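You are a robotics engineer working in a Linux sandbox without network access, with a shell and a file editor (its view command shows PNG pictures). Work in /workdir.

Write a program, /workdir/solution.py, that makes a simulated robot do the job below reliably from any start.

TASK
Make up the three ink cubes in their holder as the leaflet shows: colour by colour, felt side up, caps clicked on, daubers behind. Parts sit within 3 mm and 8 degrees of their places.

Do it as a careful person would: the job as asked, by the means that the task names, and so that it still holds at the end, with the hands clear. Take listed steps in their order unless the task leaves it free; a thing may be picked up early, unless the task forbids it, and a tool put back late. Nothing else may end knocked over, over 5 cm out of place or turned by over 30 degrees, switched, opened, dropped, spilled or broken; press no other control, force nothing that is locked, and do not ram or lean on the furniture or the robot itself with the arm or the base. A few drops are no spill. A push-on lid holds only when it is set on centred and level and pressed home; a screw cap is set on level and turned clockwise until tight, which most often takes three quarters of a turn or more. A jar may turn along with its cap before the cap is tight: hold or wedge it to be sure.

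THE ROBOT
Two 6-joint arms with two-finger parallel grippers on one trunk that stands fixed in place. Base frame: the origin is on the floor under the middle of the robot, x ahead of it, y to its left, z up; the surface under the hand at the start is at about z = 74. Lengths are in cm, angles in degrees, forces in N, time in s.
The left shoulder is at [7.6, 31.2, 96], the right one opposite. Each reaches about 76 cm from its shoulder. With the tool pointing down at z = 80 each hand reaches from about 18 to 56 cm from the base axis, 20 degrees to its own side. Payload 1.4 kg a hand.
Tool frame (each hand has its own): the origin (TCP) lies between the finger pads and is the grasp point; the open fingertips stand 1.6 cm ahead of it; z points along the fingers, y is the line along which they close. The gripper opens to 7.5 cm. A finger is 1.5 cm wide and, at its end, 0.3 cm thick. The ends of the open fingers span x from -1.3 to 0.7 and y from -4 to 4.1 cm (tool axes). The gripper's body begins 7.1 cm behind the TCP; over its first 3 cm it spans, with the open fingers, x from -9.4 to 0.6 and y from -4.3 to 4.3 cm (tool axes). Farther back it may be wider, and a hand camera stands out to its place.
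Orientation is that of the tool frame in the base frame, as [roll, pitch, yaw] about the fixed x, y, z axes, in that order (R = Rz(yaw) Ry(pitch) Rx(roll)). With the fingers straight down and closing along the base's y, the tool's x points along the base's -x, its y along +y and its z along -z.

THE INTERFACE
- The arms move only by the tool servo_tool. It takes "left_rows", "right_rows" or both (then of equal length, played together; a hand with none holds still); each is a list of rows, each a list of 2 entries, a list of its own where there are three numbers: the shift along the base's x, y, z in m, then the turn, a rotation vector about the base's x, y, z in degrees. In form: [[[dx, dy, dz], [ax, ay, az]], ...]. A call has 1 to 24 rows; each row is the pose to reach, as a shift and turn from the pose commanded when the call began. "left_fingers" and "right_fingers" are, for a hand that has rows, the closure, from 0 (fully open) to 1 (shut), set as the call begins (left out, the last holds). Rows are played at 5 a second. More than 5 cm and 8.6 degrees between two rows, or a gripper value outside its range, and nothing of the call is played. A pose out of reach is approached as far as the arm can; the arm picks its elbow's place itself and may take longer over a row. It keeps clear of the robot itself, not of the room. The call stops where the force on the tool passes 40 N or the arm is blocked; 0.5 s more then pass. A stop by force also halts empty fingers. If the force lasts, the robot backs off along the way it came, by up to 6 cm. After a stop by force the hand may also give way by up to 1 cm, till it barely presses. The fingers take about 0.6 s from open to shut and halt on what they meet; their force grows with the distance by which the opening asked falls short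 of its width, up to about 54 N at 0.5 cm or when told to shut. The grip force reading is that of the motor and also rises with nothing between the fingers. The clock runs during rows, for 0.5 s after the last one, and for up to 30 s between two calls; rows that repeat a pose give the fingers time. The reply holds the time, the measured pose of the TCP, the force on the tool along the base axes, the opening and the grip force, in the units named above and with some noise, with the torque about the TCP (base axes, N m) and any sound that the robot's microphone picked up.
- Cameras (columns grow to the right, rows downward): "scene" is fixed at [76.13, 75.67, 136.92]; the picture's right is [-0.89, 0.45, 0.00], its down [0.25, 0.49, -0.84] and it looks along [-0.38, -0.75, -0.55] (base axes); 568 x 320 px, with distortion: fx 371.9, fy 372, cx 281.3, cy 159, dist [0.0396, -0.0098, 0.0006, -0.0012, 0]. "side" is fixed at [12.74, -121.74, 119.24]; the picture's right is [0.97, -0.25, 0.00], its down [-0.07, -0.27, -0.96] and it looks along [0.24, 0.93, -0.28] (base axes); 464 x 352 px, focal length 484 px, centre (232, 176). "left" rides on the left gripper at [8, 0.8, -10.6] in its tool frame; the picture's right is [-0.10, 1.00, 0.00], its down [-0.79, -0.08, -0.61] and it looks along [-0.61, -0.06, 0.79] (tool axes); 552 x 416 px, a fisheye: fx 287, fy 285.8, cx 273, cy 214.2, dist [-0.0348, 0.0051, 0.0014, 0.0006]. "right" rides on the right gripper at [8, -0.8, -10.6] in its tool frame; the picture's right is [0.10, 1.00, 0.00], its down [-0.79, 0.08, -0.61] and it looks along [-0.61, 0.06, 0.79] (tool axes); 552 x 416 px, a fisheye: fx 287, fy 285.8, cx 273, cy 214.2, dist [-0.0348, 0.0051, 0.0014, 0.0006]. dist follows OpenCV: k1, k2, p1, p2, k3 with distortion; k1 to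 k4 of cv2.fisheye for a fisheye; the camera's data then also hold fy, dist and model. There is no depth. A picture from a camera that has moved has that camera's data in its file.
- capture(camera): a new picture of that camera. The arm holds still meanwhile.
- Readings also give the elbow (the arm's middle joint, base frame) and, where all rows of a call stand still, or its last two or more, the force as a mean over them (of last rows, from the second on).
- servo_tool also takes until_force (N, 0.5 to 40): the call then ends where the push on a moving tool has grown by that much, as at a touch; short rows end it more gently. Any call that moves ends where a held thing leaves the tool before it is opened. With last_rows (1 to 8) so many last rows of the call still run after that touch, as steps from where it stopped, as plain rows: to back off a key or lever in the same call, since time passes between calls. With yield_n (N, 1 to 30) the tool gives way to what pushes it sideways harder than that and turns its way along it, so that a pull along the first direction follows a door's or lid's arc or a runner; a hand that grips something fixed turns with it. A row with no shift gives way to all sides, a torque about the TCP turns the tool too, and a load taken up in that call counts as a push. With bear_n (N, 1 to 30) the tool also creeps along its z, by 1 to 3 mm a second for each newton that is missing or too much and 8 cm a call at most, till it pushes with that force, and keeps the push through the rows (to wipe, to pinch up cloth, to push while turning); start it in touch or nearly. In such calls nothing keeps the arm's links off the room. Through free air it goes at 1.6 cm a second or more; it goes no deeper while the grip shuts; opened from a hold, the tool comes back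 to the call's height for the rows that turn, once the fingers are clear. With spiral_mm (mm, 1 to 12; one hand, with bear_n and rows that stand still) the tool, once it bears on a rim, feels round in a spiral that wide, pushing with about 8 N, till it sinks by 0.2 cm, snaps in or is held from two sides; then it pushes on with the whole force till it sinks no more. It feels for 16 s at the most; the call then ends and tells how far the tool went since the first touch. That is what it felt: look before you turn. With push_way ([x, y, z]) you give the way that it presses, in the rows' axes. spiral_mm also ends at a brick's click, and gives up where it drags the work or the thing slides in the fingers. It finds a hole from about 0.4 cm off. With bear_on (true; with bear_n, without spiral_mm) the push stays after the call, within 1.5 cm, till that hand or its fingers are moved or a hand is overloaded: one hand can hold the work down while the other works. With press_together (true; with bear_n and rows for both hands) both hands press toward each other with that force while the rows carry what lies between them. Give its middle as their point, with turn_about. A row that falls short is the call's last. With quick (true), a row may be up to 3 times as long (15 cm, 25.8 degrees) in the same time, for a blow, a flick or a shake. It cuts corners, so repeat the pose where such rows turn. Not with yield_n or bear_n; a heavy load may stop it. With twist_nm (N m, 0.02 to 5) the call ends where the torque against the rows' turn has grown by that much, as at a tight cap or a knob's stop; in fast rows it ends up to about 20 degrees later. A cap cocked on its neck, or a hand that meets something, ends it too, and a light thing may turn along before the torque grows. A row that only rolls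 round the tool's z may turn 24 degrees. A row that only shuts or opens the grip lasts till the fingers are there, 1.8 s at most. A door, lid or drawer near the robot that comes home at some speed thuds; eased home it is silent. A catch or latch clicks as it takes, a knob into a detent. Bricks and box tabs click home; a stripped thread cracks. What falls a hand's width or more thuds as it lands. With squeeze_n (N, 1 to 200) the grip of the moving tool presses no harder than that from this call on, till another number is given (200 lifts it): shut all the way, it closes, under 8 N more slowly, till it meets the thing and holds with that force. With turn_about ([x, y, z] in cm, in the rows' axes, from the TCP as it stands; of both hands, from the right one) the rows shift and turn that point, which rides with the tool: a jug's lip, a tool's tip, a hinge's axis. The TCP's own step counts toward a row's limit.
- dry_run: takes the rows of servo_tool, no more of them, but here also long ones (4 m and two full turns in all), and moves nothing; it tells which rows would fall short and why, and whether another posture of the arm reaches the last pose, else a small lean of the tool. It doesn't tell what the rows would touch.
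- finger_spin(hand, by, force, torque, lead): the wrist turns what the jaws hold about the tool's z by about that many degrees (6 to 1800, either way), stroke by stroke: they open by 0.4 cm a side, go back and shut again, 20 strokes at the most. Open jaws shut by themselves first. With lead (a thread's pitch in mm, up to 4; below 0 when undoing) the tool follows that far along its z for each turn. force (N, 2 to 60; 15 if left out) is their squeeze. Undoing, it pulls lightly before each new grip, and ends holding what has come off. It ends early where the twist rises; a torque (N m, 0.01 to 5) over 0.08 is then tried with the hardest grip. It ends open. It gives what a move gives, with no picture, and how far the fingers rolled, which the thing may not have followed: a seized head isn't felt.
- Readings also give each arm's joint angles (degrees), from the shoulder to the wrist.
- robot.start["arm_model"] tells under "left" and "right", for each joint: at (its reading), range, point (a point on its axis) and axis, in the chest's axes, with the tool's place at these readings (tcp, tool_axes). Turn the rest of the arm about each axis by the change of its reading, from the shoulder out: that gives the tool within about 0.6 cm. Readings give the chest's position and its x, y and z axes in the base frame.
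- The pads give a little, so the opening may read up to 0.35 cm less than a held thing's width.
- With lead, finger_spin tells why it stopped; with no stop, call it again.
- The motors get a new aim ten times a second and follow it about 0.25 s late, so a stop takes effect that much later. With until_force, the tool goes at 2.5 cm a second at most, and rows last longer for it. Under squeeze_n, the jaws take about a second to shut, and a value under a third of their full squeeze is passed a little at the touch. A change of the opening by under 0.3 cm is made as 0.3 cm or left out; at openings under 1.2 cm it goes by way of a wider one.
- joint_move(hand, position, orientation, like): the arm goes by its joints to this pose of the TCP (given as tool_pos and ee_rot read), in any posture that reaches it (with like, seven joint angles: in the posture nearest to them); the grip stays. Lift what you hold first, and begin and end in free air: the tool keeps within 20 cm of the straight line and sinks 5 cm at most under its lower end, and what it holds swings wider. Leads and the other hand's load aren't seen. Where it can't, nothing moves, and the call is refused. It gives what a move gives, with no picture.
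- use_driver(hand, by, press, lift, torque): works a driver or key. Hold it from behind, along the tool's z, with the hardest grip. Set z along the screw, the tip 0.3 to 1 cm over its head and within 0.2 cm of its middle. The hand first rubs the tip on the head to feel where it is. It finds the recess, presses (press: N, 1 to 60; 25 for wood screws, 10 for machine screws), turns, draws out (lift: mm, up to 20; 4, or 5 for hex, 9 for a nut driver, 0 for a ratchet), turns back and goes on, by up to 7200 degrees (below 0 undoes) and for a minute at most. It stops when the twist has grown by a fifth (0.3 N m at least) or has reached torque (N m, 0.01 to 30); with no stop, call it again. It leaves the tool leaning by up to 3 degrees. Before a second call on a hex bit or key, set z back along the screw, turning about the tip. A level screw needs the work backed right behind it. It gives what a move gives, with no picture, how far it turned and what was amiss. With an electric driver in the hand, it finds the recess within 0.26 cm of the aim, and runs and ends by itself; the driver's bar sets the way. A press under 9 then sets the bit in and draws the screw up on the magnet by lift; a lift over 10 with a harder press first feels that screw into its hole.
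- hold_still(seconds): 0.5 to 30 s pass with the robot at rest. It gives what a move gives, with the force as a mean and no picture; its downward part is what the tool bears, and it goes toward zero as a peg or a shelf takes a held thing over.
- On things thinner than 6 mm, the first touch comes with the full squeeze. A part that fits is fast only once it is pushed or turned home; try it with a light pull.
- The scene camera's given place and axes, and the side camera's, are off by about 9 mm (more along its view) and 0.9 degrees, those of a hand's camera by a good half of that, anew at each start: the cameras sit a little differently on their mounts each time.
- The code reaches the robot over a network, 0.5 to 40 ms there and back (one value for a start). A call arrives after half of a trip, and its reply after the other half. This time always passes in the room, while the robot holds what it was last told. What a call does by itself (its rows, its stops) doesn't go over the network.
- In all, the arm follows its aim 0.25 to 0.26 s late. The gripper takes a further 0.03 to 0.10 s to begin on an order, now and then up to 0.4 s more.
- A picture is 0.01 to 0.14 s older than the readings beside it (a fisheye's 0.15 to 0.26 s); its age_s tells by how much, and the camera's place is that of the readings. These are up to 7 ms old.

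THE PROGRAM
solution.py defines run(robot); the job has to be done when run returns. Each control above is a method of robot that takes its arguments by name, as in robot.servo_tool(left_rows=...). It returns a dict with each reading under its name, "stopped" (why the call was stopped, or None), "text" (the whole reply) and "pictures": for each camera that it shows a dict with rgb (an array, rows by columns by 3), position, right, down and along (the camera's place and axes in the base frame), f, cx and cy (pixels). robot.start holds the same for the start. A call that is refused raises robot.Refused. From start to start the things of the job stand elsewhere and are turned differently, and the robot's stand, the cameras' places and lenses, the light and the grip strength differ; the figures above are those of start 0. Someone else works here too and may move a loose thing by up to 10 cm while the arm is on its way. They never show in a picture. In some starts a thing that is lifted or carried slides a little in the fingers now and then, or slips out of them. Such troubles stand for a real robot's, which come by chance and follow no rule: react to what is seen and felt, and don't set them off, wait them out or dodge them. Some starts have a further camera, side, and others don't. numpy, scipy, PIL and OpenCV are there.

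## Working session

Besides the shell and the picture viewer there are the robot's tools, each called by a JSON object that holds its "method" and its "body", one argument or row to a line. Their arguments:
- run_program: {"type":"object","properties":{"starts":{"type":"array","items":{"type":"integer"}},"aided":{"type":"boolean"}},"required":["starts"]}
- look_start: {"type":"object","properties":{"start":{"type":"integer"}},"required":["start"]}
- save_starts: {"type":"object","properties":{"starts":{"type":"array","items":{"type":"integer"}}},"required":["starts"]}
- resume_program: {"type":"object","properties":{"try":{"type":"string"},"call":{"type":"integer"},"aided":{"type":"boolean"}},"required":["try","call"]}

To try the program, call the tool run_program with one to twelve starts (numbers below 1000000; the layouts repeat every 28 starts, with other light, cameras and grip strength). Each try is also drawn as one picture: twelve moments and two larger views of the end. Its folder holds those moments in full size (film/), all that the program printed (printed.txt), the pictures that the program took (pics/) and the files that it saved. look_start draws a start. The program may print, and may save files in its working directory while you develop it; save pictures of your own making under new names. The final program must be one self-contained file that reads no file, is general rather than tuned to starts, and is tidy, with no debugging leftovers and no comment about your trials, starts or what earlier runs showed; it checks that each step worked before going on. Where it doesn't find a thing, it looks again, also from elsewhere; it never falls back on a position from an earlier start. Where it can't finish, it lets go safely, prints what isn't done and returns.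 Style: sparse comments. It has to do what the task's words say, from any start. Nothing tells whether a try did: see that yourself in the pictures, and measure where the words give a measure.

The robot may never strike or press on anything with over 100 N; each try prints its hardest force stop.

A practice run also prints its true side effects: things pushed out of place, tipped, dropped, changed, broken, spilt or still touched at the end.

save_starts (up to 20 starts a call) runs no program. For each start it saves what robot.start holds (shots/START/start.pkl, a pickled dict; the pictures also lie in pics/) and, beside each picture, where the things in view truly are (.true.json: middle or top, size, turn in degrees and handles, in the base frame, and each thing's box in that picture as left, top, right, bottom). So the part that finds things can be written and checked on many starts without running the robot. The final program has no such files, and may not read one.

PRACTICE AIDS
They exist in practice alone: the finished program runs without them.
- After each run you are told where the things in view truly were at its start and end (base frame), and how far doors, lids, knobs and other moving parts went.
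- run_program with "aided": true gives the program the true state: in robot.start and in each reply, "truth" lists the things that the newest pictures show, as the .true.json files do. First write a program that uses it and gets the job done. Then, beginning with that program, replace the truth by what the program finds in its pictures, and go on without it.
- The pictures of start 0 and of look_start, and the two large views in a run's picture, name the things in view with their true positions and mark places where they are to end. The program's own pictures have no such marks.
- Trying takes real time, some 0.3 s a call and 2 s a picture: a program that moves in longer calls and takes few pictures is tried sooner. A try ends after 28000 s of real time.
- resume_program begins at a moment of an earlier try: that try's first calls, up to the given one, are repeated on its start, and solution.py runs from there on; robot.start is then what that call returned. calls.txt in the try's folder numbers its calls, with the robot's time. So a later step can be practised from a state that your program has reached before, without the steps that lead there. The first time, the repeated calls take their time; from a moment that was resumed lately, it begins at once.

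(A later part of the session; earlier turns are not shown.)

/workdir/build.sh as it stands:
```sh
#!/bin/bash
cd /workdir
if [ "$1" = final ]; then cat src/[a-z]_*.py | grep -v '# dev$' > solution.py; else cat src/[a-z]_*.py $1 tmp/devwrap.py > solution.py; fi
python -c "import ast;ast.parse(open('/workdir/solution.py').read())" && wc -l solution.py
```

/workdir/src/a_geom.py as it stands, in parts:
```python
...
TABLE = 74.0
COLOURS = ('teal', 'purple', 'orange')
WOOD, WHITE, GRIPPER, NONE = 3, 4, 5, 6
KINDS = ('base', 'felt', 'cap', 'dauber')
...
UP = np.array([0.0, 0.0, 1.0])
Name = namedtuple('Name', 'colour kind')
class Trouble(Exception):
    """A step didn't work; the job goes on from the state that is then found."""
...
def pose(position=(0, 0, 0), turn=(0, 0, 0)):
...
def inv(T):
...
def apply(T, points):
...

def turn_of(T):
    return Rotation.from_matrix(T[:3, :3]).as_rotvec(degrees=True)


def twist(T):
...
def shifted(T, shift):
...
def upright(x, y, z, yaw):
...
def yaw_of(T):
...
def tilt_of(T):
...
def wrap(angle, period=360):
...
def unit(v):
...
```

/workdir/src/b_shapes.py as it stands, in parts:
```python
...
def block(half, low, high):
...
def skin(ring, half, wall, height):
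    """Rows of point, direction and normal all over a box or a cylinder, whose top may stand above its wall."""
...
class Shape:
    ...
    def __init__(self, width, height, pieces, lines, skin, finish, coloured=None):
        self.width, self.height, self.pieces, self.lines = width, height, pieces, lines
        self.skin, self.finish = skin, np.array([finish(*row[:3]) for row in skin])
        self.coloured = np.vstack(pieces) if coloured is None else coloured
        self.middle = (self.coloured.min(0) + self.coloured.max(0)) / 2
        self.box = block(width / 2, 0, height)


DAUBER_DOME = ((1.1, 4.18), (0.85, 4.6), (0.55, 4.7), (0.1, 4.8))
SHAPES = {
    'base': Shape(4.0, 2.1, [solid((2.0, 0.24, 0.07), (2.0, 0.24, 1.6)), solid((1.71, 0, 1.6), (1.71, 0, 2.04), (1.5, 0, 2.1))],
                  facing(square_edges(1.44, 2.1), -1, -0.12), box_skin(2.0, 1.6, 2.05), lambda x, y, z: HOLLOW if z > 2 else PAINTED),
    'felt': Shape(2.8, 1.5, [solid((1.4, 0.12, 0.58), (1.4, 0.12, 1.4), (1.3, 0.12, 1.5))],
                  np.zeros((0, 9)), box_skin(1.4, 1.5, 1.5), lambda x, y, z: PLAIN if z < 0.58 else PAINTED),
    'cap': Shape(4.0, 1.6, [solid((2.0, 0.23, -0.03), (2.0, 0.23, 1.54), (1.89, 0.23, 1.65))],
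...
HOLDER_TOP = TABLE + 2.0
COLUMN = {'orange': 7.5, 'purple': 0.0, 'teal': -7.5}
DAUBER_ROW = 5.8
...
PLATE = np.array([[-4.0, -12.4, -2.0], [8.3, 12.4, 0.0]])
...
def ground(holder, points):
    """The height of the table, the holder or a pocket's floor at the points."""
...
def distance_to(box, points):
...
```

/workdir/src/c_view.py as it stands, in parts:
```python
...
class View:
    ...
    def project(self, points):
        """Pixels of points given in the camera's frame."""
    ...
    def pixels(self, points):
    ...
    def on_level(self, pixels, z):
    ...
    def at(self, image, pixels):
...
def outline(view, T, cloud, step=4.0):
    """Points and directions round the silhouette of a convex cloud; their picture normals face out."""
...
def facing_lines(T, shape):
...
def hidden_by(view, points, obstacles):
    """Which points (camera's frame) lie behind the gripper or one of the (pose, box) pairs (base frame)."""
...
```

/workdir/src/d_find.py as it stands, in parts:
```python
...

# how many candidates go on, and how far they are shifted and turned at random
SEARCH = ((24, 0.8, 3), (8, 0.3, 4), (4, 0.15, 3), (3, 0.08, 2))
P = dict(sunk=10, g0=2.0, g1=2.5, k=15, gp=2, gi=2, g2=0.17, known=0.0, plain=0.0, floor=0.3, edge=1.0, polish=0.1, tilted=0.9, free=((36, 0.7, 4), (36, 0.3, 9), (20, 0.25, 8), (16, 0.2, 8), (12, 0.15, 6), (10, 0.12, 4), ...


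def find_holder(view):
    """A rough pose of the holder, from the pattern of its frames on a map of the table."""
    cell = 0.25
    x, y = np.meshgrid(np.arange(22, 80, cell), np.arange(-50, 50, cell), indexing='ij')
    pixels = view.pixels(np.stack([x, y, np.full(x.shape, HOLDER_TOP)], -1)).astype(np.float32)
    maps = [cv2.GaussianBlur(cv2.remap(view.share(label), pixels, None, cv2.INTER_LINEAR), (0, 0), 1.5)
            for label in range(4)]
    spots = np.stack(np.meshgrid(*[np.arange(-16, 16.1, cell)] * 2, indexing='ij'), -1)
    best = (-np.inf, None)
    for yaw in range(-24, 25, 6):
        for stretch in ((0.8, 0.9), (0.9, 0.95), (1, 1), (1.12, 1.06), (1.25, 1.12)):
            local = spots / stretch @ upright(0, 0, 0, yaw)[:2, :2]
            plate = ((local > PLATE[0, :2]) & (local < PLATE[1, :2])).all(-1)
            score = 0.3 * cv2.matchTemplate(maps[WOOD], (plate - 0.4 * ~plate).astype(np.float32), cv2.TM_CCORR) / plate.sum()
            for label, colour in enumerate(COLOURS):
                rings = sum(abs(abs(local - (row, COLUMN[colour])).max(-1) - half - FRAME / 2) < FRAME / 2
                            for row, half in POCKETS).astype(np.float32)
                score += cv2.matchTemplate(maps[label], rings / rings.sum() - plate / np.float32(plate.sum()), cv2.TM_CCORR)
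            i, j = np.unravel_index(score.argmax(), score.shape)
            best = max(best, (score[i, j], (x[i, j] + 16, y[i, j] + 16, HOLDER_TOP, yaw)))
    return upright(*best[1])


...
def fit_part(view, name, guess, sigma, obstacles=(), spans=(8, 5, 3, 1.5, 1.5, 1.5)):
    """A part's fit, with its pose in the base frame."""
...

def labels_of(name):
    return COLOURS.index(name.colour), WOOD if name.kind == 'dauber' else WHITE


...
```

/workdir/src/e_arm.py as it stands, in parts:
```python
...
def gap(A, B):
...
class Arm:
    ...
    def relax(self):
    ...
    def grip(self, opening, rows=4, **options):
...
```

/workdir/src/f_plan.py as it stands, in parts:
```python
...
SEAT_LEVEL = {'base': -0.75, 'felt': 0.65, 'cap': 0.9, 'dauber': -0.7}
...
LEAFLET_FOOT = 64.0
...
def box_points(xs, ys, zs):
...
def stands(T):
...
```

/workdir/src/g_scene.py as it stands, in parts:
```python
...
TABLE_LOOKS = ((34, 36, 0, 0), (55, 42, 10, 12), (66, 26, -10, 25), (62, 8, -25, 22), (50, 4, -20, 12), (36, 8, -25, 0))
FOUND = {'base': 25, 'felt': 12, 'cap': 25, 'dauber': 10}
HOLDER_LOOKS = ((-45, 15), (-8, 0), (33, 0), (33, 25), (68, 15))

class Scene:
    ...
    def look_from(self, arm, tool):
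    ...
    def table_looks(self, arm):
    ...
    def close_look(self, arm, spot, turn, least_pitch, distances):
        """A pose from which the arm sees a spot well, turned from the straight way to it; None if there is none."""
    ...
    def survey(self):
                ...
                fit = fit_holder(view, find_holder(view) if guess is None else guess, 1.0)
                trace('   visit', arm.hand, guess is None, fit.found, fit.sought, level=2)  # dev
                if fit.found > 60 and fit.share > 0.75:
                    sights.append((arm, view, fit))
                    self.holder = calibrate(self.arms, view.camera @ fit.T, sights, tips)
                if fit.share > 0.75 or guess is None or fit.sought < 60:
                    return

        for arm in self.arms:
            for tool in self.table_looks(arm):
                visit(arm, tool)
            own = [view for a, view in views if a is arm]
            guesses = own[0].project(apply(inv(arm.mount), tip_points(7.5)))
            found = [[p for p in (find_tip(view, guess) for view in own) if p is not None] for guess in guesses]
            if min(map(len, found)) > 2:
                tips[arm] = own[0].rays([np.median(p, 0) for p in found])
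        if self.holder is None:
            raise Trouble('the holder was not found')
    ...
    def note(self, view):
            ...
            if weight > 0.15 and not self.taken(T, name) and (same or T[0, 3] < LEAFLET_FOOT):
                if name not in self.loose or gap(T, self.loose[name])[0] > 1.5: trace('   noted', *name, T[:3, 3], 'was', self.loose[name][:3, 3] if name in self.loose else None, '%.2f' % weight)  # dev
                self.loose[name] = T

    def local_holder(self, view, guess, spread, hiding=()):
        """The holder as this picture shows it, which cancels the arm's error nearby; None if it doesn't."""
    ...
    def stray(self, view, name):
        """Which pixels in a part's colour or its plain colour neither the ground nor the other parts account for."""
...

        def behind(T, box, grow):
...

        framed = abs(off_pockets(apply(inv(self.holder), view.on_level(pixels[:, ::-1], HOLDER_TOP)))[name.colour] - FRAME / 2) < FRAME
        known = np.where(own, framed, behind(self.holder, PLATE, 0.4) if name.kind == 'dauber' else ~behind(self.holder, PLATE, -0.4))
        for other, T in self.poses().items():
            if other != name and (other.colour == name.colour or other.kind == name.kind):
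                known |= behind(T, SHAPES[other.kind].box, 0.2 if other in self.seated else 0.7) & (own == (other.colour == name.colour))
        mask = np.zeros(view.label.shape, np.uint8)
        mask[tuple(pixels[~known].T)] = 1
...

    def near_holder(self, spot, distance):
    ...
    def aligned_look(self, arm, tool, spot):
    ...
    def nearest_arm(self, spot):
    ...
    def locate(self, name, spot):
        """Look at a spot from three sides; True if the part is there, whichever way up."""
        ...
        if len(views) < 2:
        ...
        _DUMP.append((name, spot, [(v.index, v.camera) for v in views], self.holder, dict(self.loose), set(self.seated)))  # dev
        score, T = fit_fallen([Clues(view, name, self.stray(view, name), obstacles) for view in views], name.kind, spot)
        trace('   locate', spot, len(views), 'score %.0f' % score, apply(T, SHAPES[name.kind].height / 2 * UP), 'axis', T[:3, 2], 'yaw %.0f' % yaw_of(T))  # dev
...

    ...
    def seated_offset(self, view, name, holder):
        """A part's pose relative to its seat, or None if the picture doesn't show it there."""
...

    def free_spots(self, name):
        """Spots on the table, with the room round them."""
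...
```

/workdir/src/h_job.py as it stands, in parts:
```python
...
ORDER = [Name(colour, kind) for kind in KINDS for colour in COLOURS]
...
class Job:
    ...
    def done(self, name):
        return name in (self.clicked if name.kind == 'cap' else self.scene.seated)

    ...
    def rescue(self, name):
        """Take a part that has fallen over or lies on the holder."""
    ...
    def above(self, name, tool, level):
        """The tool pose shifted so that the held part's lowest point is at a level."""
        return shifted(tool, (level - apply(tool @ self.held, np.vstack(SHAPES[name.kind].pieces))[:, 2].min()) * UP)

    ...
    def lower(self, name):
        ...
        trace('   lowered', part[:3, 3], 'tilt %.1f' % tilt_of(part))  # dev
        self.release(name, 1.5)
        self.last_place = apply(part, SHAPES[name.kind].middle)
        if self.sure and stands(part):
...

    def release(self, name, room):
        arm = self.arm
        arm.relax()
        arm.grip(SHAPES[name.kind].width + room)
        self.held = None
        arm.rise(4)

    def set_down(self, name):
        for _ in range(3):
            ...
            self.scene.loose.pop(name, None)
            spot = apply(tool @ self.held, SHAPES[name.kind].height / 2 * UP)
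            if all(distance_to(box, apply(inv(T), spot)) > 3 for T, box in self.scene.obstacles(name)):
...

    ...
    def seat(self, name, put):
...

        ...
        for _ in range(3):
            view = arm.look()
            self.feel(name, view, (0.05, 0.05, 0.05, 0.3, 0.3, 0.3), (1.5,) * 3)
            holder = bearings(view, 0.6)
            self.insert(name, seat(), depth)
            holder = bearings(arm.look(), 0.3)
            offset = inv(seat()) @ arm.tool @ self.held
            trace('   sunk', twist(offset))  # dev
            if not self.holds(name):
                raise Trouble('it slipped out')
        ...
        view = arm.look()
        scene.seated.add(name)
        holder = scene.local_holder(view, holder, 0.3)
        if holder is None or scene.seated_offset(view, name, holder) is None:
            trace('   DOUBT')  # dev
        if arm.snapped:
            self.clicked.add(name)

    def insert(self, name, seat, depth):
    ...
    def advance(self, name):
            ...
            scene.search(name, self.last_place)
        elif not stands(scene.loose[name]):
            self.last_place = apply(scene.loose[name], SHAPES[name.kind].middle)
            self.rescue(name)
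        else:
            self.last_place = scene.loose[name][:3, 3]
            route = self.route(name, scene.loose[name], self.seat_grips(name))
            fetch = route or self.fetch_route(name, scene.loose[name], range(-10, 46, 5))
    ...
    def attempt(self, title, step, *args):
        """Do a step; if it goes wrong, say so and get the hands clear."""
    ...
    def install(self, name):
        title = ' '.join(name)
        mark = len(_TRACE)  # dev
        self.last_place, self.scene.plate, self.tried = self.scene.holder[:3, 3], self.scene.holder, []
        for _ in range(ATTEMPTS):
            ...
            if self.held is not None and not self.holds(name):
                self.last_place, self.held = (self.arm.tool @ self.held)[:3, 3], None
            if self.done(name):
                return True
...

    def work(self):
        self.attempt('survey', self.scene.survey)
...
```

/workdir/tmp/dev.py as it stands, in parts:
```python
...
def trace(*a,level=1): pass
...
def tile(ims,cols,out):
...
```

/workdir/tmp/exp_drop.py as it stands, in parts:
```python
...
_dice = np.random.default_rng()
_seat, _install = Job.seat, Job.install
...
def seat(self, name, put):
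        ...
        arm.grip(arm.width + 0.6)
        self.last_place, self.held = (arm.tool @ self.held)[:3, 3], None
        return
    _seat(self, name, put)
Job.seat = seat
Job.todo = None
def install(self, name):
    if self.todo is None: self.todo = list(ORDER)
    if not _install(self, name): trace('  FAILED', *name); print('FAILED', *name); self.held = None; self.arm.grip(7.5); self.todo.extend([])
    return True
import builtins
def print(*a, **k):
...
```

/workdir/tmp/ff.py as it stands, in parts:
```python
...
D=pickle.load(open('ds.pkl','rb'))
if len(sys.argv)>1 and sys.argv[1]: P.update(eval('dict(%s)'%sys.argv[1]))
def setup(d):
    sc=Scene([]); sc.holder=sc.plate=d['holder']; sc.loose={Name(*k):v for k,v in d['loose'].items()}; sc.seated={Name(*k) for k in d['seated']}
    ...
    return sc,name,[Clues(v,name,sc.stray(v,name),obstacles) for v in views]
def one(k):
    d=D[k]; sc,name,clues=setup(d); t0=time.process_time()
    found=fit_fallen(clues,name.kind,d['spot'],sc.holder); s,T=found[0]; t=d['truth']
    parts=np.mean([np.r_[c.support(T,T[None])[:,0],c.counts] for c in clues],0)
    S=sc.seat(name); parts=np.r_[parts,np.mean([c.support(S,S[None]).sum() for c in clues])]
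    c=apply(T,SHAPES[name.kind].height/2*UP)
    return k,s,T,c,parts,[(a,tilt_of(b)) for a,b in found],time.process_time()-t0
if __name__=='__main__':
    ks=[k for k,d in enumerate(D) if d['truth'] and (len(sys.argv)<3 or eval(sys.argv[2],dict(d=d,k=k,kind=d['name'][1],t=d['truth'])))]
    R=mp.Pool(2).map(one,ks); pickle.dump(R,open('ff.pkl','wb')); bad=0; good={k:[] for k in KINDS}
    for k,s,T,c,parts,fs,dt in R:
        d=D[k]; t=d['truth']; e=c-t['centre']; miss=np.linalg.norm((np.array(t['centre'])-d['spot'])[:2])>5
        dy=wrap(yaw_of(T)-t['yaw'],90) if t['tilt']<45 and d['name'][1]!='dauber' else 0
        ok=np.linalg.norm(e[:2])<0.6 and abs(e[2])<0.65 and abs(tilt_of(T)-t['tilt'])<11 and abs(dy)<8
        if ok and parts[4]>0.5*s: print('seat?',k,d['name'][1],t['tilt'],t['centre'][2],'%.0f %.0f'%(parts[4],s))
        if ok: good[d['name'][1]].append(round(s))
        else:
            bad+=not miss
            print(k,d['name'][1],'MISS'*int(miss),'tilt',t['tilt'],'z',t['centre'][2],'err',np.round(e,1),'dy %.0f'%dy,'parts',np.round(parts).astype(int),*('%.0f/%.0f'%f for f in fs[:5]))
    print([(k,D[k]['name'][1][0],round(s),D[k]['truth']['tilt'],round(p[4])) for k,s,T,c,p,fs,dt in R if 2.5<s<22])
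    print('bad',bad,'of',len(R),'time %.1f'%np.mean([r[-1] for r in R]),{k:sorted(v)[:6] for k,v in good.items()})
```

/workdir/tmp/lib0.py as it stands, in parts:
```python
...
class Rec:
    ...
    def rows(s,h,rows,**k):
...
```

View /workdir/tmp/a.png

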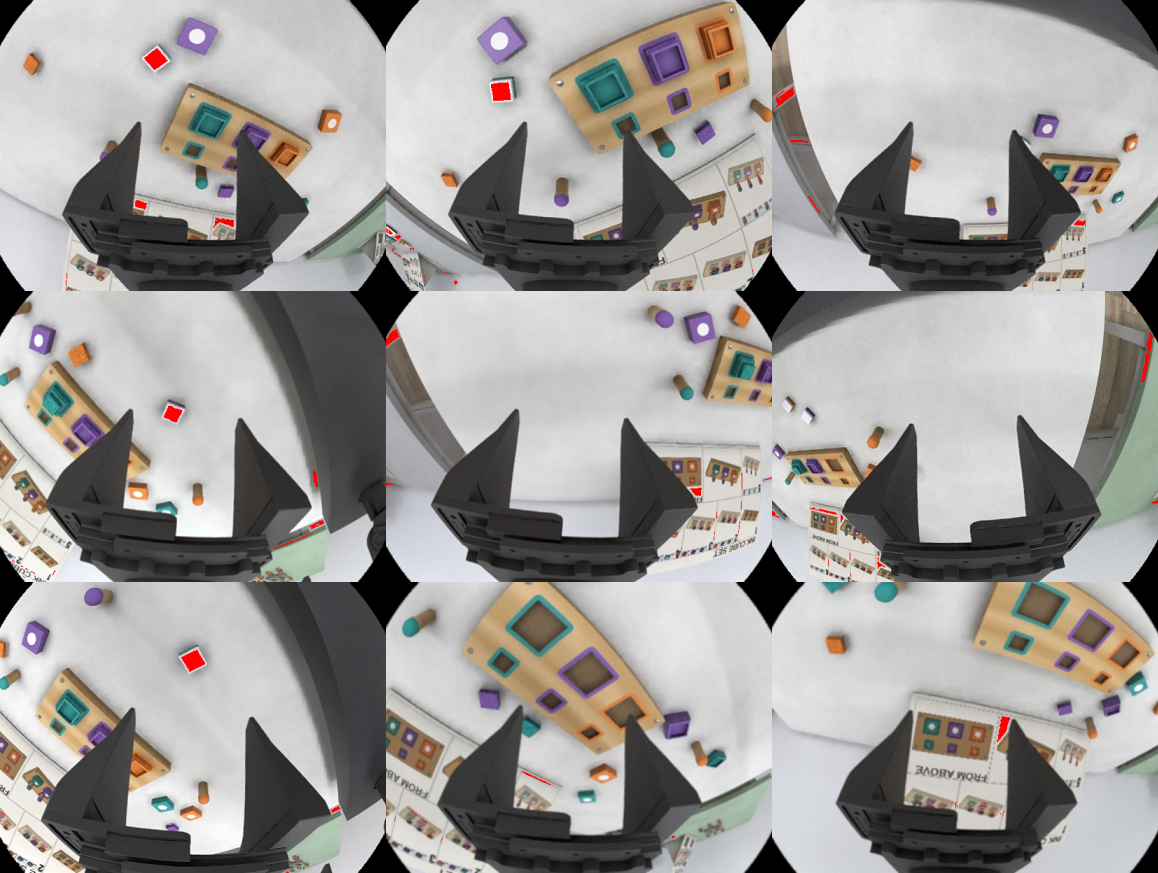

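```bash
cd /workdir && python - <<'E'
p='src/d_find.py'; s=open(p).read()
a=s.index('# how many candidates'); b=s.index('def find_holder')
s=s[:a]+'''# how many candidates go on, and how far they are shifted and turned at random
FLAT_SEARCH = ((24, 0.8, 3), (8, 0.3, 4), (4, 0.15, 3), (3, 0.08, 2))
FREE_SEARCH = ((36, 0.7, 4), (36, 0.3, 9), (20, 0.25, 8), (16, 0.2, 8), (12, 0.15, 6), (10, 0.12, 4), (8, 0.08, 3), (6, 0.05, 2))


'''+s[b:]
a=s.index('def labels_of')
s=s[:a]+'''def blobs_of(view, mask):
    """A mask's numbered blobs, with their places just over the table and their areas there."""
    _, blobs, stats, middles = cv2.connectedComponentsWithStats(np.uint8(mask), connectivity=4)
    spots = view.on_level(np.nan_to_num(middles), TABLE + 1.5)
    return blobs, spots, stats[:, cv2.CC_STAT_AREA] * (np.linalg.norm(spots - view.camera[:3, 3], axis=1) / view.focal[0]) ** 2


def white_patches(view):
    """Small white faces with sharp edges all round, like a felt's underside."""
    shade = np.log(cv2.GaussianBlur(view.light.min(2), (0, 0), 1) + 0.05)
    blobs, _, areas = blobs_of(view, (np.hypot(*np.gradient(shade)) < 0.03) & (view.label == WHITE))
    return cv2.dilate(np.uint8((areas > 2) & (areas < 10))[blobs], np.ones((5, 5))) > 0


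def labels_of(name):
    """A part's colour, and that of its unpainted places."""
    return COLOURS.index(name.colour), WOOD if name.kind == 'dauber' else WHITE


class Clues:
    """What a picture says for or against a part in some pose; stray marks the pixels that nothing else explains."""

    def __init__(self, view, name, stray, obstacles):
        self.view, self.shape, self.obstacles = view, SHAPES[name.kind], obstacles
        own = np.uint8(view.label == COLOURS.index(name.colour))
        light = cv2.GaussianBlur(view.light, (0, 0), 1)
        shade = light.sum(2) * cv2.erode(own, np.ones((3, 3)))
        filled = cv2.morphologyEx(shade, cv2.MORPH_CLOSE, np.ones((15, 15)))
        groove = (shade > 0) * np.clip(2 - 2.5 * shade / (filled + 1e-6), 0, 1)
        painted, plain = (np.select([view.label >= GRIPPER, view.label == label], [0.0, stray], -1.0) for label in labels_of(name))
        self.finishes = cv2.GaussianBlur(np.dstack([painted - 2 * groove, plain, painted + 2 * groove - 0.34]), (0, 0), 1)
        self.density = cv2.GaussianBlur(np.float32(stray & (own | (name.kind == 'felt'))), (0, 0), 9)
        slopes = np.array(np.gradient(light, axis=(1, 0))) / (np.linalg.norm(light, axis=2, keepdims=True) + 0.03)
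        angles = np.arange(8) * np.pi / 8
        contrast = np.dstack([np.linalg.norm(np.cos(a) * slopes[0] + np.sin(a) * slopes[1], axis=2) for a in angles])
        edges = np.clip((contrast - 2 * np.roll(contrast, 4, 2) - 0.015) / 0.06, 0, 1)
        self.edges = ndimage.gaussian_filter(edges, (1.2, 1.2, 0)) - 0.3

    def support(self, poses):
        """Scores from edges and colours for poses that lie near the first of them."""
        view, shape = self.view, self.shape
        poses = inv(view.camera) @ poses
        T = poses[0]

        def seen(rows):
            return ~hidden_by(view, apply(T, rows[:, :3]), self.obstacles)

        def read(image, rows, layers):
            x, y = np.clip(np.rint(view.project(apply_all(poses, rows[:, :3]))).astype(int), 0, view.size - 1).transpose(2, 0, 1)
            return image[y, x, layers]

        edges = np.vstack([outline(view, T, np.vstack(shape.pieces)), facing_lines(T, shape)])
        edges = edges[seen(edges)]
        normals = view.normals(apply(T, edges[:, :3]), edges[:, 3:] @ T[:3, :3].T)[1]
        bins = np.rint(np.arctan2(normals[:, 1], normals[:, 0]) / np.pi * 8).astype(int) % 8
        weights = (unit(inv(T)[:3, 3] - shape.skin[:, :3]) * shape.skin[:, 6:]).sum(1)
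        front = (weights > 0) & seen(shape.skin)
        return read(self.edges, edges, bins).sum(1) + read(self.finishes, shape.skin[front], shape.finish[front]) @ weights[front]


def fit_fallen(clues, kind, spot, holder, seat):
    """Score and pose of a part that rests any way up near a spot, by a random search that narrows.

    It is taken to be in its seat, or flat on the table or the holder, unless a slanted pose fits clearly better.
    """
    shape, dice = SHAPES[kind], np.random.default_rng(0)

    def climb(T, clues, shift, turn):
        poses = np.tile(T, (200, 1, 1))
        poses[1:, :3, :3] = Rotation.from_rotvec(dice.normal(0, turn, (199, 3)), degrees=True).as_matrix() @ T[:3, :3]
        poses[1:, :3, 3] = apply(T, shape.middle) + dice.normal(0, shift, (199, 3)) - poses[1:, :3, :3] @ shape.middle
        points = apply_all(poses, shape.skin[::5, :3])
        sunk = np.maximum(ground(holder, points) - points[..., 2] - 0.3, 0).max(1)
        scores = np.mean([clue.support(poses) for clue in clues], 0) - 10 * sunk
        return scores.max(), poses[scores.argmax()]

    def narrow(poses, steps, free):
        for count, shift, turn in steps:
            fits = [climb(T, clues, shift * np.array([1, 1, free]), turn * np.array([free, free, 1])) for T in poses[:count]]
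            poses = [T for _, T in sorted(fits, key=lambda fit: -fit[0])]
        return poses[:2 + free]

    def score(T, play=0.1):
        return np.mean([climb(climb(T, [clue], play, 0)[1], [clue], 0.4 * play, 0)[0] for clue in clues])

    grid = spot + box_points((-5, 5, 21), (-5, 5, 21), (-3, 4, 15))
    votes = np.prod([clue.view.at(clue.density, clue.view.pixels(grid)) + 0.02 for clue in clues], 0)
    spot = grid[np.argmax(votes * (grid[:, 2] > TABLE) / (25 + ((grid - spot) ** 2).sum(1)))]
    rests = [(0, 0)] if kind == 'dauber' else [(tilt, yaw) for tilt in (0, 180) for yaw in range(0, 90, 15)]
    rests = [upright(*spot, yaw) @ pose(turn=(0, tilt, 0)) @ pose(-shape.middle)
             for tilt, yaw in rests + [(90, yaw) for yaw in range(0, 360, 15)]]
    found = [(0.9 * score(T), T) for T in narrow(rests, FREE_SEARCH, 1)]
    for level in (TABLE, HOLDER_TOP) if distance_to(PLATE, apply(inv(holder), spot)) < 4 else (TABLE,):
        for up in (1, 0, -1):
            flat = [shifted(T, (level - shape.lowest(T)) * UP) for T in rests if round(T[2, 2]) == up]
            found += [(score(T), T) for T in narrow(flat, FLAT_SEARCH, 0)]
    trace('      fits', 'seat %.0f' % score(seat, 0.03), *('%.0f/%.0f' % (s, tilt_of(T)) for s, T in sorted(found, key=lambda fit: -fit[0])[:6]))  # dev
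    return max(found + [(score(seat, 0.03) + SEAT_BONUS, seat)], key=lambda fit: fit[0])
'''
s=s.replace("FLAT_SEARCH = (","FLAT_SEARCH = (",1).replace("# how many candidates","SEAT_BONUS = 3\n# how many candidates")
open(p,'w').write(s)

p='src/a_geom.py'; s=open(p).read()
s=s.replace('''def turn_of(T):''','''def apply_all(poses, points):
    return points @ poses[:, :3, :3].transpose(0, 2, 1) + poses[:, None, :3, 3]


def turn_of(T):''')
open(p,'w').write(s)

p='src/b_shapes.py'; s=open(p).read()
s=s.replace('''        self.box = block(width / 2, 0, height)
''','''        self.box = block(width / 2, 0, height)

    def centre(self, T):
        return apply(T, self.height / 2 * UP)

    def lowest(self, T):
        return apply(T, self.skin[:, :3])[:, 2].min()
''')
open(p,'w').write(s)

p='src/g_scene.py'; s=open(p).read()
s=s.replace("FOUND = {'base': 25, 'felt': 12, 'cap': 25, 'dauber': 10}","FOUND = {'base': 22, 'felt': 5, 'cap': 22, 'dauber': 5}")
s=s.replace('''        known = np.where(own, framed, behind(self.holder, PLATE, 0.4) if name.kind == 'dauber' else ~behind(self.holder, PLATE, -0.4))
''','''        if name.kind == 'dauber':
            known = np.where(own, framed, behind(self.holder, PLATE, 0.4))
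        else:
            known = np.where(own, framed, ~behind(self.holder, PLATE, -0.4) & ~white_patches(view)[tuple(pixels.T)])
''')
s=s.replace('''            if other != name and (other.colour == name.colour or other.kind == name.kind):
                known |= behind(T, SHAPES[other.kind].box, 0.2 if other in self.seated else 0.7) & (own == (other.colour == name.colour))
''','''            if other != name:
                known |= behind(T, SHAPES[other.kind].box, 0.2 if other in self.seated else 0.7) & (~own | (other.colour == name.colour))
''')
a=s.index("        score, T = fit_fallen("); b=s.index("    def free_spots")
s=s[:a]+'''        clues, seat = [Clues(view, name, self.stray(view, name), obstacles) for view in views], self.seat(name)
        score, T = fit_fallen(clues, name.kind, spot, self.holder, seat)
        trace('   locate', spot, len(views), 'score %.0f' % score, SHAPES[name.kind].centre(T), 'axis', T[:3, 2], 'yaw %.0f' % yaw_of(T), 'SEAT' * (T is seat))  # dev
        afloat = SHAPES[name.kind].lowest(T) > TABLE + 1.2 and not self.near_holder(T[:3, 3], 2)
        if score < FOUND[name.kind] or afloat:
            return False
        if T is seat:
            self.seated.add(name)
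        else:
            self.loose[name] = upright(*T[:2, 3], TABLE, yaw_of(T)) if stands(T) else T
        return True

    def suspects(self, name, near):
        """Yields spots where a part may be: first near where it was last, then all over the table, then by the leaflet."""
        first, far = self.nearest_arm(near), []
        looks = [(first, self.close_look(first, np.r_[near[:2], TABLE], 0, 0, (30, 38, 46)))]
        looks += [(arm, tool) for arm in sorted(self.arms, key=lambda arm: arm is not first) for tool in self.table_looks(arm)]
        for arm, tool in (look for look in looks if look[1] is not None):
            view = self.aligned_look(arm, tool, near)
            _, spots, areas = blobs_of(view, self.stray(view, name) & ((view.label < WOOD) | (name.kind == 'felt')))
            spots = [spot for spot, area in zip(spots[1:], areas[1:]) if area > 0.3 and 12 < spot[0] < 74 and abs(spot[1]) < 62]
            spots.sort(key=lambda spot: np.linalg.norm(spot - near))
            trace('   strays', np.array(spots)[:4, :2].ravel() if spots else None)  # dev
            far += [spot for spot in spots if spot[0] >= LEAFLET_FOOT]
            yield from [spot for spot in spots if spot[0] < LEAFLET_FOOT][:3]
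            if self.near_holder(near, 0):
                yield near
        yield from sorted(far, key=lambda spot: np.linalg.norm(spot - near))[:6]

    def search(self, name, near):
        tried = []
        for spot in self.suspects(name, near):
            if all(np.linalg.norm((spot - old)[:2]) > 3 for old in tried):
                tried.append(spot)
                if self.locate(name, spot):
                    return
        raise Trouble('it was not found')

    def seated_height(self, view, name, holder):
        """How far a part stands above its seat; infinite if the picture doesn't show it there."""
        holder = self.local_holder(view, holder, 0.4)
        if holder is None:
            return np.inf
        seat = self.seat(name, holder)
        guess = seat @ pose((0, 0, 0.1 * (name.kind == 'cap')))
        fit = fit_part(view, name, guess, (0.08, 0.08, 0.15, 1, 1, 1), [(holder, PLATE)], (1.5,) * 4)
        trace('   seated', *name, fit.found, fit.sought, '%.2f' % fit.share, twist(inv(seat) @ fit.T))  # dev
        return (inv(seat) @ fit.T)[2, 3] if fit.found > 15 and fit.share > 0.5 else np.inf

    def inspect(self):
        """Look the holder over, and forget each cap and dauber that isn't seen in its seat."""
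        for colour in COLOURS:
            spot = apply(self.holder, (DAUBER_ROW / 2, COLUMN[colour], 1))
            arm = self.nearest_arm(spot)
            view = self.look_from(arm, self.close_look(arm, spot, 0, 0, (18, 22, 26, 32, 40)))
            self.seated -= {name for name in (Name(colour, 'cap'), Name(colour, 'dauber'))
                            if self.seated_height(view, name, self.holder) > PROUD}

'''+s[b:]
s=s.replace("HOLDER_LOOKS = ","PROUD = 0.35\nHOLDER_LOOKS = ")
s=s.replace('''                if name not in self.loose or gap(T, self.loose[name])[0] > 1.5: trace(''','''                if name not in self.loose or gap(T, self.loose[name])[0] > 1.5: trace(''')
open(p,'w').write(s)

p='src/h_job.py'; s=open(p).read()
s=s.replace("        return name in (self.clicked if name.kind == 'cap' else self.scene.seated)","        return name in self.scene.seated and (name.kind != 'cap' or name in self.clicked)")
s=s.replace('''        view = arm.look()
        scene.seated.add(name)
        holder = scene.local_holder(view, holder, 0.3)
        if holder is None or scene.seated_offset(view, name, holder) is None:
            trace('   DOUBT')  # dev
        if arm.snapped:
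            self.clicked.add(name)
''','''        scene.seated.add(name)
        if arm.snapped:
            self.clicked.add(name)
        if scene.seated_height(arm.look(), name, holder) > PROUD:
            trace('   DOUBT')  # dev
            scene.seated.remove(name)
''')
s=s.replace('''        view = arm.look()
        holder = scene.local_holder(view, scene.holder, 0.6)
        if holder is None:
            raise Trouble('the holder is not seen well')
        scene.seated_offset(view, name, holder)
''','''        holder = scene.local_holder(arm.look(), scene.holder, 0.6)
        if holder is None:
            raise Trouble('the holder is not seen well')
''')
s=s.replace('''        view = arm.look()
        holder = scene.local_holder(view, holder, 0.3)
        offset = None if holder is None else scene.seated_offset(view, name, holder)
        if not arm.snapped and (offset is None or offset[2, 3] > 0.08):
            raise Trouble('it did not click')
''','''        if scene.seated_height(arm.look(), name, holder) > 0.08 and not arm.snapped:
            scene.seated.remove(name)
            raise Trouble('it did not click')
''')
s=s.replace('''        self.release(name, 1.5)
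        self.last_place = apply(part, SHAPES[name.kind].middle)''','''        self.release(name, 1.5)''')
s=s.replace("(level - apply(tool @ self.held, np.vstack(SHAPES[name.kind].pieces))[:, 2].min())","(level - SHAPES[name.kind].lowest(tool @ self.held))")
s=s.replace("spot = apply(tool @ self.held, SHAPES[name.kind].height / 2 * UP)","spot = SHAPES[name.kind].centre(tool @ self.held)")
s=s.replace('''        arm.relax()
        arm.grip(SHAPES[name.kind].width + room)
        self.held = None
''','''        arm.relax()
        arm.grip(SHAPES[name.kind].width + room)
        self.lose(name)
''')
s=s.replace('''    def set_down(self, name):''','''    def lose(self, name):
        self.last_place, self.held = SHAPES[name.kind].centre(self.arm.tool @ self.held), None

    def set_down(self, name):''')
s=s.replace("                self.last_place, self.held = (self.arm.tool @ self.held)[:3, 3], None\n","                self.lose(name)\n")
s=s.replace('''        elif not stands(scene.loose[name]):
            self.last_place = apply(scene.loose[name], SHAPES[name.kind].middle)
            self.rescue(name)
        else:
            self.last_place = scene.loose[name][:3, 3]
            route =''','''        else:
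            self.last_place = SHAPES[name.kind].centre(scene.loose[name])
            self.clicked.discard(name)
            if not stands(scene.loose[name]):
                return self.rescue(name)
            route =''')
s=s.replace("self.last_place, self.scene.plate, self.tried = self.scene.holder[:3, 3], self.scene.holder, []","self.last_place, self.scene.plate, self.tried = self.scene.seat(name)[:3, 3], self.scene.holder, []")
a=s.index("    def work(self):"); b=s.index("        for arm in self.arms:\n            self.attempt('parking'")
s=s[:a]+'''    def install_all(self):
        return all(self.install(name) for name in ORDER if not self.done(name))

    def work(self):
        self.attempt('survey', self.scene.survey)
        if self.scene.plate is not None and self.install_all():
            self.attempt('inspection', self.scene.inspect)
            self.install_all()
'''+s[b:]
s=s.replace("        mark = len(_TRACE)  # dev\n","        mark = len(_TRACE); trace(*name)  # dev\n")
open(p,'w').write(s)
for p in ('tmp/ff.py',):
    s=open(p).read()
    a=s.index("def one"); b=s.index("if __name__")
    s=s[:a]+'''def one(k):
    d=D[k]; sc,name,clues=setup(d); t0=time.process_time(); S=sc.seat(name); del TR[:]
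    s,T=fit_fallen(clues,name.kind,d['spot'],sc.holder,S)
    return k,s,T,SHAPES[name.kind].centre(T),T is S,TR[0],time.process_time()-t0
TR=[]
import dev
dev.trace=lambda *a,**k: TR.append(' '.join(a[1:]))
'''+'''if __name__=='__main__':
    ks=[k for k,d in enumerate(D) if d['truth'] and (len(sys.argv)<2 or eval(sys.argv[1],dict(d=d,k=k,kind=d['name'][1],t=d['truth'])))]
    R=mp.Pool(2).map(one,ks); pickle.dump(R,open('ff.pkl','wb')); bad=0; good={k:[] for k in KINDS}
    for k,s,T,c,seat,fs,dt in R:
        d=D[k]; t=d['truth']; e=c-t['centre']; miss=np.linalg.norm((np.array(t['centre'])-d['spot'])[:2])>5; kind=d['name'][1]
        S=SHAPES[kind].centre(d['holder']@pose((DAUBER_ROW*(kind=='dauber'),COLUMN[d['name'][0]],SEAT_LEVEL[kind]))); inseat=t['tilt']<3 and abs(S[2]-t['centre'][2])<.25 and np.linalg.norm(S-t['centre'])<.8
        dy=wrap(yaw_of(T)-t['yaw'],90) if t['tilt']<45 and kind!='dauber' else 0
        ok=np.linalg.norm(e[:2])<0.7 and abs(e[2])<0.65 and abs(tilt_of(T)-t['tilt'])<13 and abs(dy)<8 and seat==inseat and s>FOUND[kind]
        if ok and not seat: good[kind].append(round(s))
        if not ok or seat:
            bad+=not ok and not (miss and s<FOUND[kind])
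            print(k,kind,'MISS'*int(miss),'BAD'*int(not ok),'inseat'*int(inseat),'tilt',t['tilt'],'z',t['centre'][2],'err',np.round(e,1),'dy %.0f'%dy,fs[:40])
    print('bad',bad,'of',len(R),'time %.1f'%np.mean([r[-1] for r in R]),{k:sorted(v)[:6] for k,v in good.items()})
'''
    s=s.replace("if len(sys.argv)>1 and sys.argv[1]: P.update(eval('dict(%s)'%sys.argv[1]))\n","")
    open(p,'w').write(s)
p='tmp/exp_drop.py'; s=open(p).read()
s=s.replace("self.last_place, self.held = (arm.tool @ self.held)[:3, 3], None","self.lose(name)")
s=s.replace("    _seat(self, name, put)\n","    _seat(self, name, put)\n    if _dice.random() < DOUBT: self.scene.seated.discard(name)\n")
s=s.replace("    if not _install(self, name): trace('  FAILED', *name); print('FAILED', *name); self.held = None; self.arm.grip(7.5); self.todo.extend([])\n    return True","    if not _install(self, name): trace('  FAILED', *name); print('FAILED', *name); return False\n    return True")
s+="DOUBT = 0.7\n"
open(p,'w').write(s)
E
cd tmp; export OMP_NUM_THREADS=1 OPENBLAS_NUM_THREADS=1; timeout 570 python ff.py 2>&1 | tail -22; cd ..; ./build.sh tmp/exp_drop.py
```

```text
9 felt MISS BAD  tilt 180 z 74.7 err [4.9 9.6 2. ] dy 0 seat -12 -5/0 -6/148 -6/180 -7/0 -7/180 
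10 felt MISS BAD  tilt 180 z 74.7 err [32.3 -3.6  3.8] dy 0 seat -2 18/68 13/102 12/103 -8/180 -9/90
11 felt MISS BAD  tilt 180 z 74.7 err [32.2 -3.9  3.9] dy 0 seat -2 16/74 15/69 15/80 -9/90 -9/90 -1
63 felt  BAD  tilt 16 z 77.8 err [ 0.3 -0.  -0.4] dy 1 seat 3 -3/0 -5/0 -8/180 -9/180 -9/180 -9
93 base  BAD  tilt 12 z 76.7 err [ 0.1  0.1 -0.4] dy 1 seat 47 49/0 48/0 43/0 41/0 29/58 24/180
97 felt   inseat tilt 0 z 77.4 err [ 0.  -0.1  0. ] dy -0 seat 4 -2/0 -4/164 -6/0 -7/180 -8/180 -9
107 cap MISS BAD  tilt 180 z 76.8 err [-0.6 -0.3  1.6] dy 0 seat -21 33/145 32/145 32/143 4/90 4/90 
130 felt MISS BAD  tilt 90 z 75.4 err [ 11.6 -12.4   1.3] dy 0 seat -10 -4/99 -5/31 -5/0 -5/180 -6/180 
131 felt MISS BAD  tilt 90 z 75.4 err [10.3 -6.8  1.3] dy 0 seat -10 -0/0 -3/106 -3/19 -3/95 -4/0 -5
147 dauber MISS BAD  tilt 88 z 75.1 err [-16.4   4.    1.5] dy 0 seat -18 -0/121 -1/90 -3/124 -3/117 -5/9
148 dauber MISS BAD  tilt 88 z 75.1 err [-20.1   4.2   1.9] dy 0 seat -19 1/90 0/90 -0/92 -1/90 -1/97 -7/
bad 5 of 150 time 3.1 {'base': [37, 43, 47, 49, 50, 50], 'felt': [13, 15, 26, 28, 36, 37], 'cap': [30, 40, 41, 46, 47, 50], 'dauber': [7, 12, 16, 20, 21, 23]}
1839 solution.py
```

```bash
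cd /workdir && python - <<'E'
p='src/g_scene.py'; s=open(p).read()
s=s.replace("& (~own | (other.colour == name.colour))","& np.where(own, other.colour == name.colour, other.kind != 'base')")
open(p,'w').write(s)
E
./build.sh tmp/exp_drop.py
```

```text
1839 solution.py
```

{"method": "run_program", "body": {
  "starts": [4,11,18,25],
  "aided": true
}}

```text
start 4: the program ran to its end; ended at 599 s after 302 calls; force stops 0; side effects: none; picture: runs/027_start4/film.png
truly, at the start (base frame, cm): orange cube base middle [31.4, 3.0, 75.0], turned -74.0 degrees; orange felt insert middle [62.3, -20.0, 74.7], turned -44.0 degrees; orange ink dauber middle [51.7, 31.2, 76.4], turned -70.0 degrees; purple cube base middle [30.9, 25.9, 75.0], turned 85.0 degrees; purple felt insert middle [57.8, -2.4, 74.7], turned 159.0 degrees; purple ink dauber middle [48.0, -31.7, 76.4], turned -58.0 degrees; teal cube base middle [60.7, 17.1, 75.0], turned -36.0 degrees; teal felt insert middle [43.8, -23.4, 74.7], turned 105.0 degrees; teal ink dauber middle [56.2, -7.2, 76.4], turned -113.0 degrees; orange cube cap middle [51.8, 22.1, 74.8], turned -91.0 degrees; purple cube cap middle [48.9, -17.7, 74.8], turned -78.0 degrees; teal cube cap middle [63.7, 30.3, 74.8], turned -109.0 degrees
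truly, at the end (base frame, cm): orange cube base middle [31.4, 3.0, 75.0], turned -74.0 degrees; orange felt insert middle [62.3, -20.0, 74.7], turned -44.0 degrees; orange ink dauber middle [51.7, 31.2, 76.4], turned -70.0 degrees; purple cube base middle [30.9, 25.9, 75.0], turned 85.0 degrees; purple felt insert middle [57.8, -2.4, 74.7], turned 159.0 degrees; purple ink dauber middle [48.0, -31.7, 76.4], turned -58.0 degrees; teal cube base middle [50.2, -43.7, 75.1], turned -107.0 degrees; teal felt insert middle [43.8, -23.4, 74.7], turned 105.0 degrees; teal ink dauber middle [56.2, -7.2, 76.4], turned -113.0 degrees; orange cube cap middle [51.8, 22.1, 74.8], turned -91.0 degrees; purple cube cap middle [48.9, -17.7, 74.8], turned -78.0 degrees; teal cube cap middle [63.7, 30.3, 74.8], turned -109.0 degrees
FAILED teal base
calls 303 pics 79 cpu 68

start 11: the program ran to its end; ended at 2741 s after 1380 calls; force stops 0; side effects: none; picture: runs/027_start11/film.png
truly, at the start (base frame, cm): orange cube base middle [58.2, -38.8, 75.0], turned -155.0 degrees; orange felt insert middle [66.8, -23.1, 74.7], turned -180.0 degrees; orange ink dauber middle [65.1, 7.9, 76.4], turned -94.0 degrees; purple cube base middle [57.8, -7.0, 75.0], turned -58.0 degrees; purple felt insert middle [56.7, -21.4, 74.7], turned 12.0 degrees; purple ink dauber middle [47.7, -44.1, 76.4], turned -63.0 degrees; teal cube base middle [32.6, -4.5, 75.0], turned 127.0 degrees; teal felt insert middle [40.9, -15.3, 74.7], turned 162.0 degrees; teal ink dauber middle [58.2, -32.8, 76.4], turned 179.0 degrees; orange cube cap middle [52.8, 9.3, 74.8], turned -114.0 degrees; purple cube cap middle [47.7, -33.0, 74.8], turned 104.0 degrees; teal cube cap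 middle [65.9, 17.2, 74.8], turned 76.0 degrees
truly, at the end (base frame, cm): orange cube base middle [46.8, -7.5, 76.3], turned 180.0 degrees; orange felt insert middle [46.9, -7.5, 77.4], turned -90.0 degrees; orange ink dauber middle [52.6, -7.5, 77.7], turned 89.0 degrees; purple cube base middle [46.8, -15.0, 76.3], turned -90.0 degrees; purple felt insert middle [46.9, -15.0, 77.4], turned 90.0 degrees; purple ink dauber middle [52.6, -15.1, 77.7], turned -137.0 degrees; teal cube base middle [46.8, -22.5, 76.3], turned 0.0 degrees; teal felt insert middle [46.8, -22.5, 77.4], turned 179.0 degrees; teal ink dauber middle [52.6, -22.5, 77.7], turned -94.0 degrees; orange cube cap middle [46.8, -7.5, 77.7], turned 0.0 degrees; purple cube cap middle [46.8, -15.0, 77.7], turned 0.0 degrees; teal cube cap middle [46.8, -22.5, 77.7], turned 0.0 degrees
calls 1381 pics 312 cpu 198

start 18: the program ran to its end; ended at 3005 s after 1457 calls; force stops 0; side effects: none; picture: runs/027_start18/film.png
truly, at the start (base frame, cm): orange cube base middle [63.6, -15.5, 75.0], turned -26.0 degrees; orange felt insert middle [53.5, -32.2, 74.7], turned 14.0 degrees; orange ink dauber middle [61.4, 16.6, 76.4], turned -55.0 degrees; purple cube base middle [55.5, 13.0, 75.0], turned -120.0 degrees; purple felt insert middle [35.1, 10.5, 74.7], turned 53.0 degrees; purple ink dauber middle [34.0, -33.0, 76.4], turned 104.0 degrees; teal cube base middle [57.3, 30.0, 75.0], turned 92.0 degrees; teal felt insert middle [41.1, -1.1, 74.7], turned -116.0 degrees; teal ink dauber middle [59.1, -7.2, 76.4], turned -78.0 degrees; orange cube cap middle [41.8, 14.5, 74.8], turned 96.0 degrees; purple cube cap middle [48.4, -23.1, 74.8], turned -76.0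 degrees; teal cube cap middle [67.2, 9.9, 74.8], turned -73.0 degrees
truly, at the end (base frame, cm): orange cube base middle [46.8, 2.5, 76.3], turned 0.0 degrees; orange felt insert middle [46.9, 2.5, 77.4], turned 90.0 degrees; orange ink dauber middle [52.6, 2.5, 77.7], turned 11.0 degrees; purple cube base middle [46.8, -5.0, 76.3], turned -180.0 degrees; purple felt insert middle [46.9, -5.0, 77.4], turned 90.0 degrees; purple ink dauber middle [52.5, -5.1, 77.7], turned -81.0 degrees; teal cube base middle [46.8, -12.5, 76.3], turned 0.0 degrees; teal felt insert middle [46.8, -12.5, 77.4], turned 90.0 degrees; teal ink dauber middle [52.6, -12.5, 77.7], turned 139.0 degrees; orange cube cap middle [46.8, 2.5, 77.7], turned 90.0 degrees; purple cube cap middle [46.8, -5.0, 77.7], turned 90.0 degrees; teal cube cap middle [46.8, -12.5, 77.7], turned 179.0 degrees
calls 1458 pics 327 cpu 205

start 25: the program ran to its end; ended at 861 s after 401 calls; force stops 0; side effects: none; picture: runs/027_start25/film.png
truly, at the start (base frame, cm): orange cube base middle [29.4, 4.4, 75.0], turned -152.0 degrees; orange felt insert middle [59.1, -9.0, 74.7], turned -77.0 degrees; orange ink dauber middle [46.1, 15.7, 76.4], turned -124.0 degrees; purple cube base middle [47.9, 34.9, 75.0], turned 161.0 degrees; purple felt insert middle [60.7, 0.7, 74.7], turned -168.0 degrees; purple ink dauber middle [31.4, -20.3, 76.4], turned -69.0 degrees; teal cube base middle [36.4, -4.7, 75.0], turned 177.0 degrees; teal felt insert middle [66.9, -15.9, 74.7], turned 170.0 degrees; teal ink dauber middle [49.4, -23.2, 76.4], turned -64.0 degrees; orange cube cap middle [52.3, 22.7, 74.8], turned -76.0 degrees; purple cube cap middle [39.1, -16.6, 74.8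], turned 70.0 degrees; teal cube cap middle [61.8, 18.5, 74.8], turned 97.0 degrees
truly, at the end (base frame, cm): orange cube base middle [29.4, 4.4, 75.0], turned -152.0 degrees; orange felt insert middle [59.1, -9.0, 74.7], turned -77.0 degrees; orange ink dauber middle [46.1, 15.7, 76.4], turned -124.0 degrees; purple cube base middle [34.3, -5.6, 75.1], turned -140.0 degrees; purple felt insert middle [60.7, 0.7, 74.7], turned -168.0 degrees; purple ink dauber middle [31.4, -20.3, 76.4], turned -69.0 degrees; teal cube base middle [46.8, -7.6, 76.4], turned 90.0 degrees; teal felt insert middle [66.9, -15.9, 74.7], turned 170.0 degrees; teal ink dauber middle [49.4, -23.2, 76.4], turned -64.0 degrees; orange cube cap middle [52.3, 22.7, 74.8], turned -76.0 degrees; purple cube cap middle [39.1, -16.6, 74.8], turned 70.0 degrees; teal cube cap middle [61.8, 18.5, 74.8], turned 97.0 degrees
FAILED purple base
calls 402 pics 92 cpu 71
```

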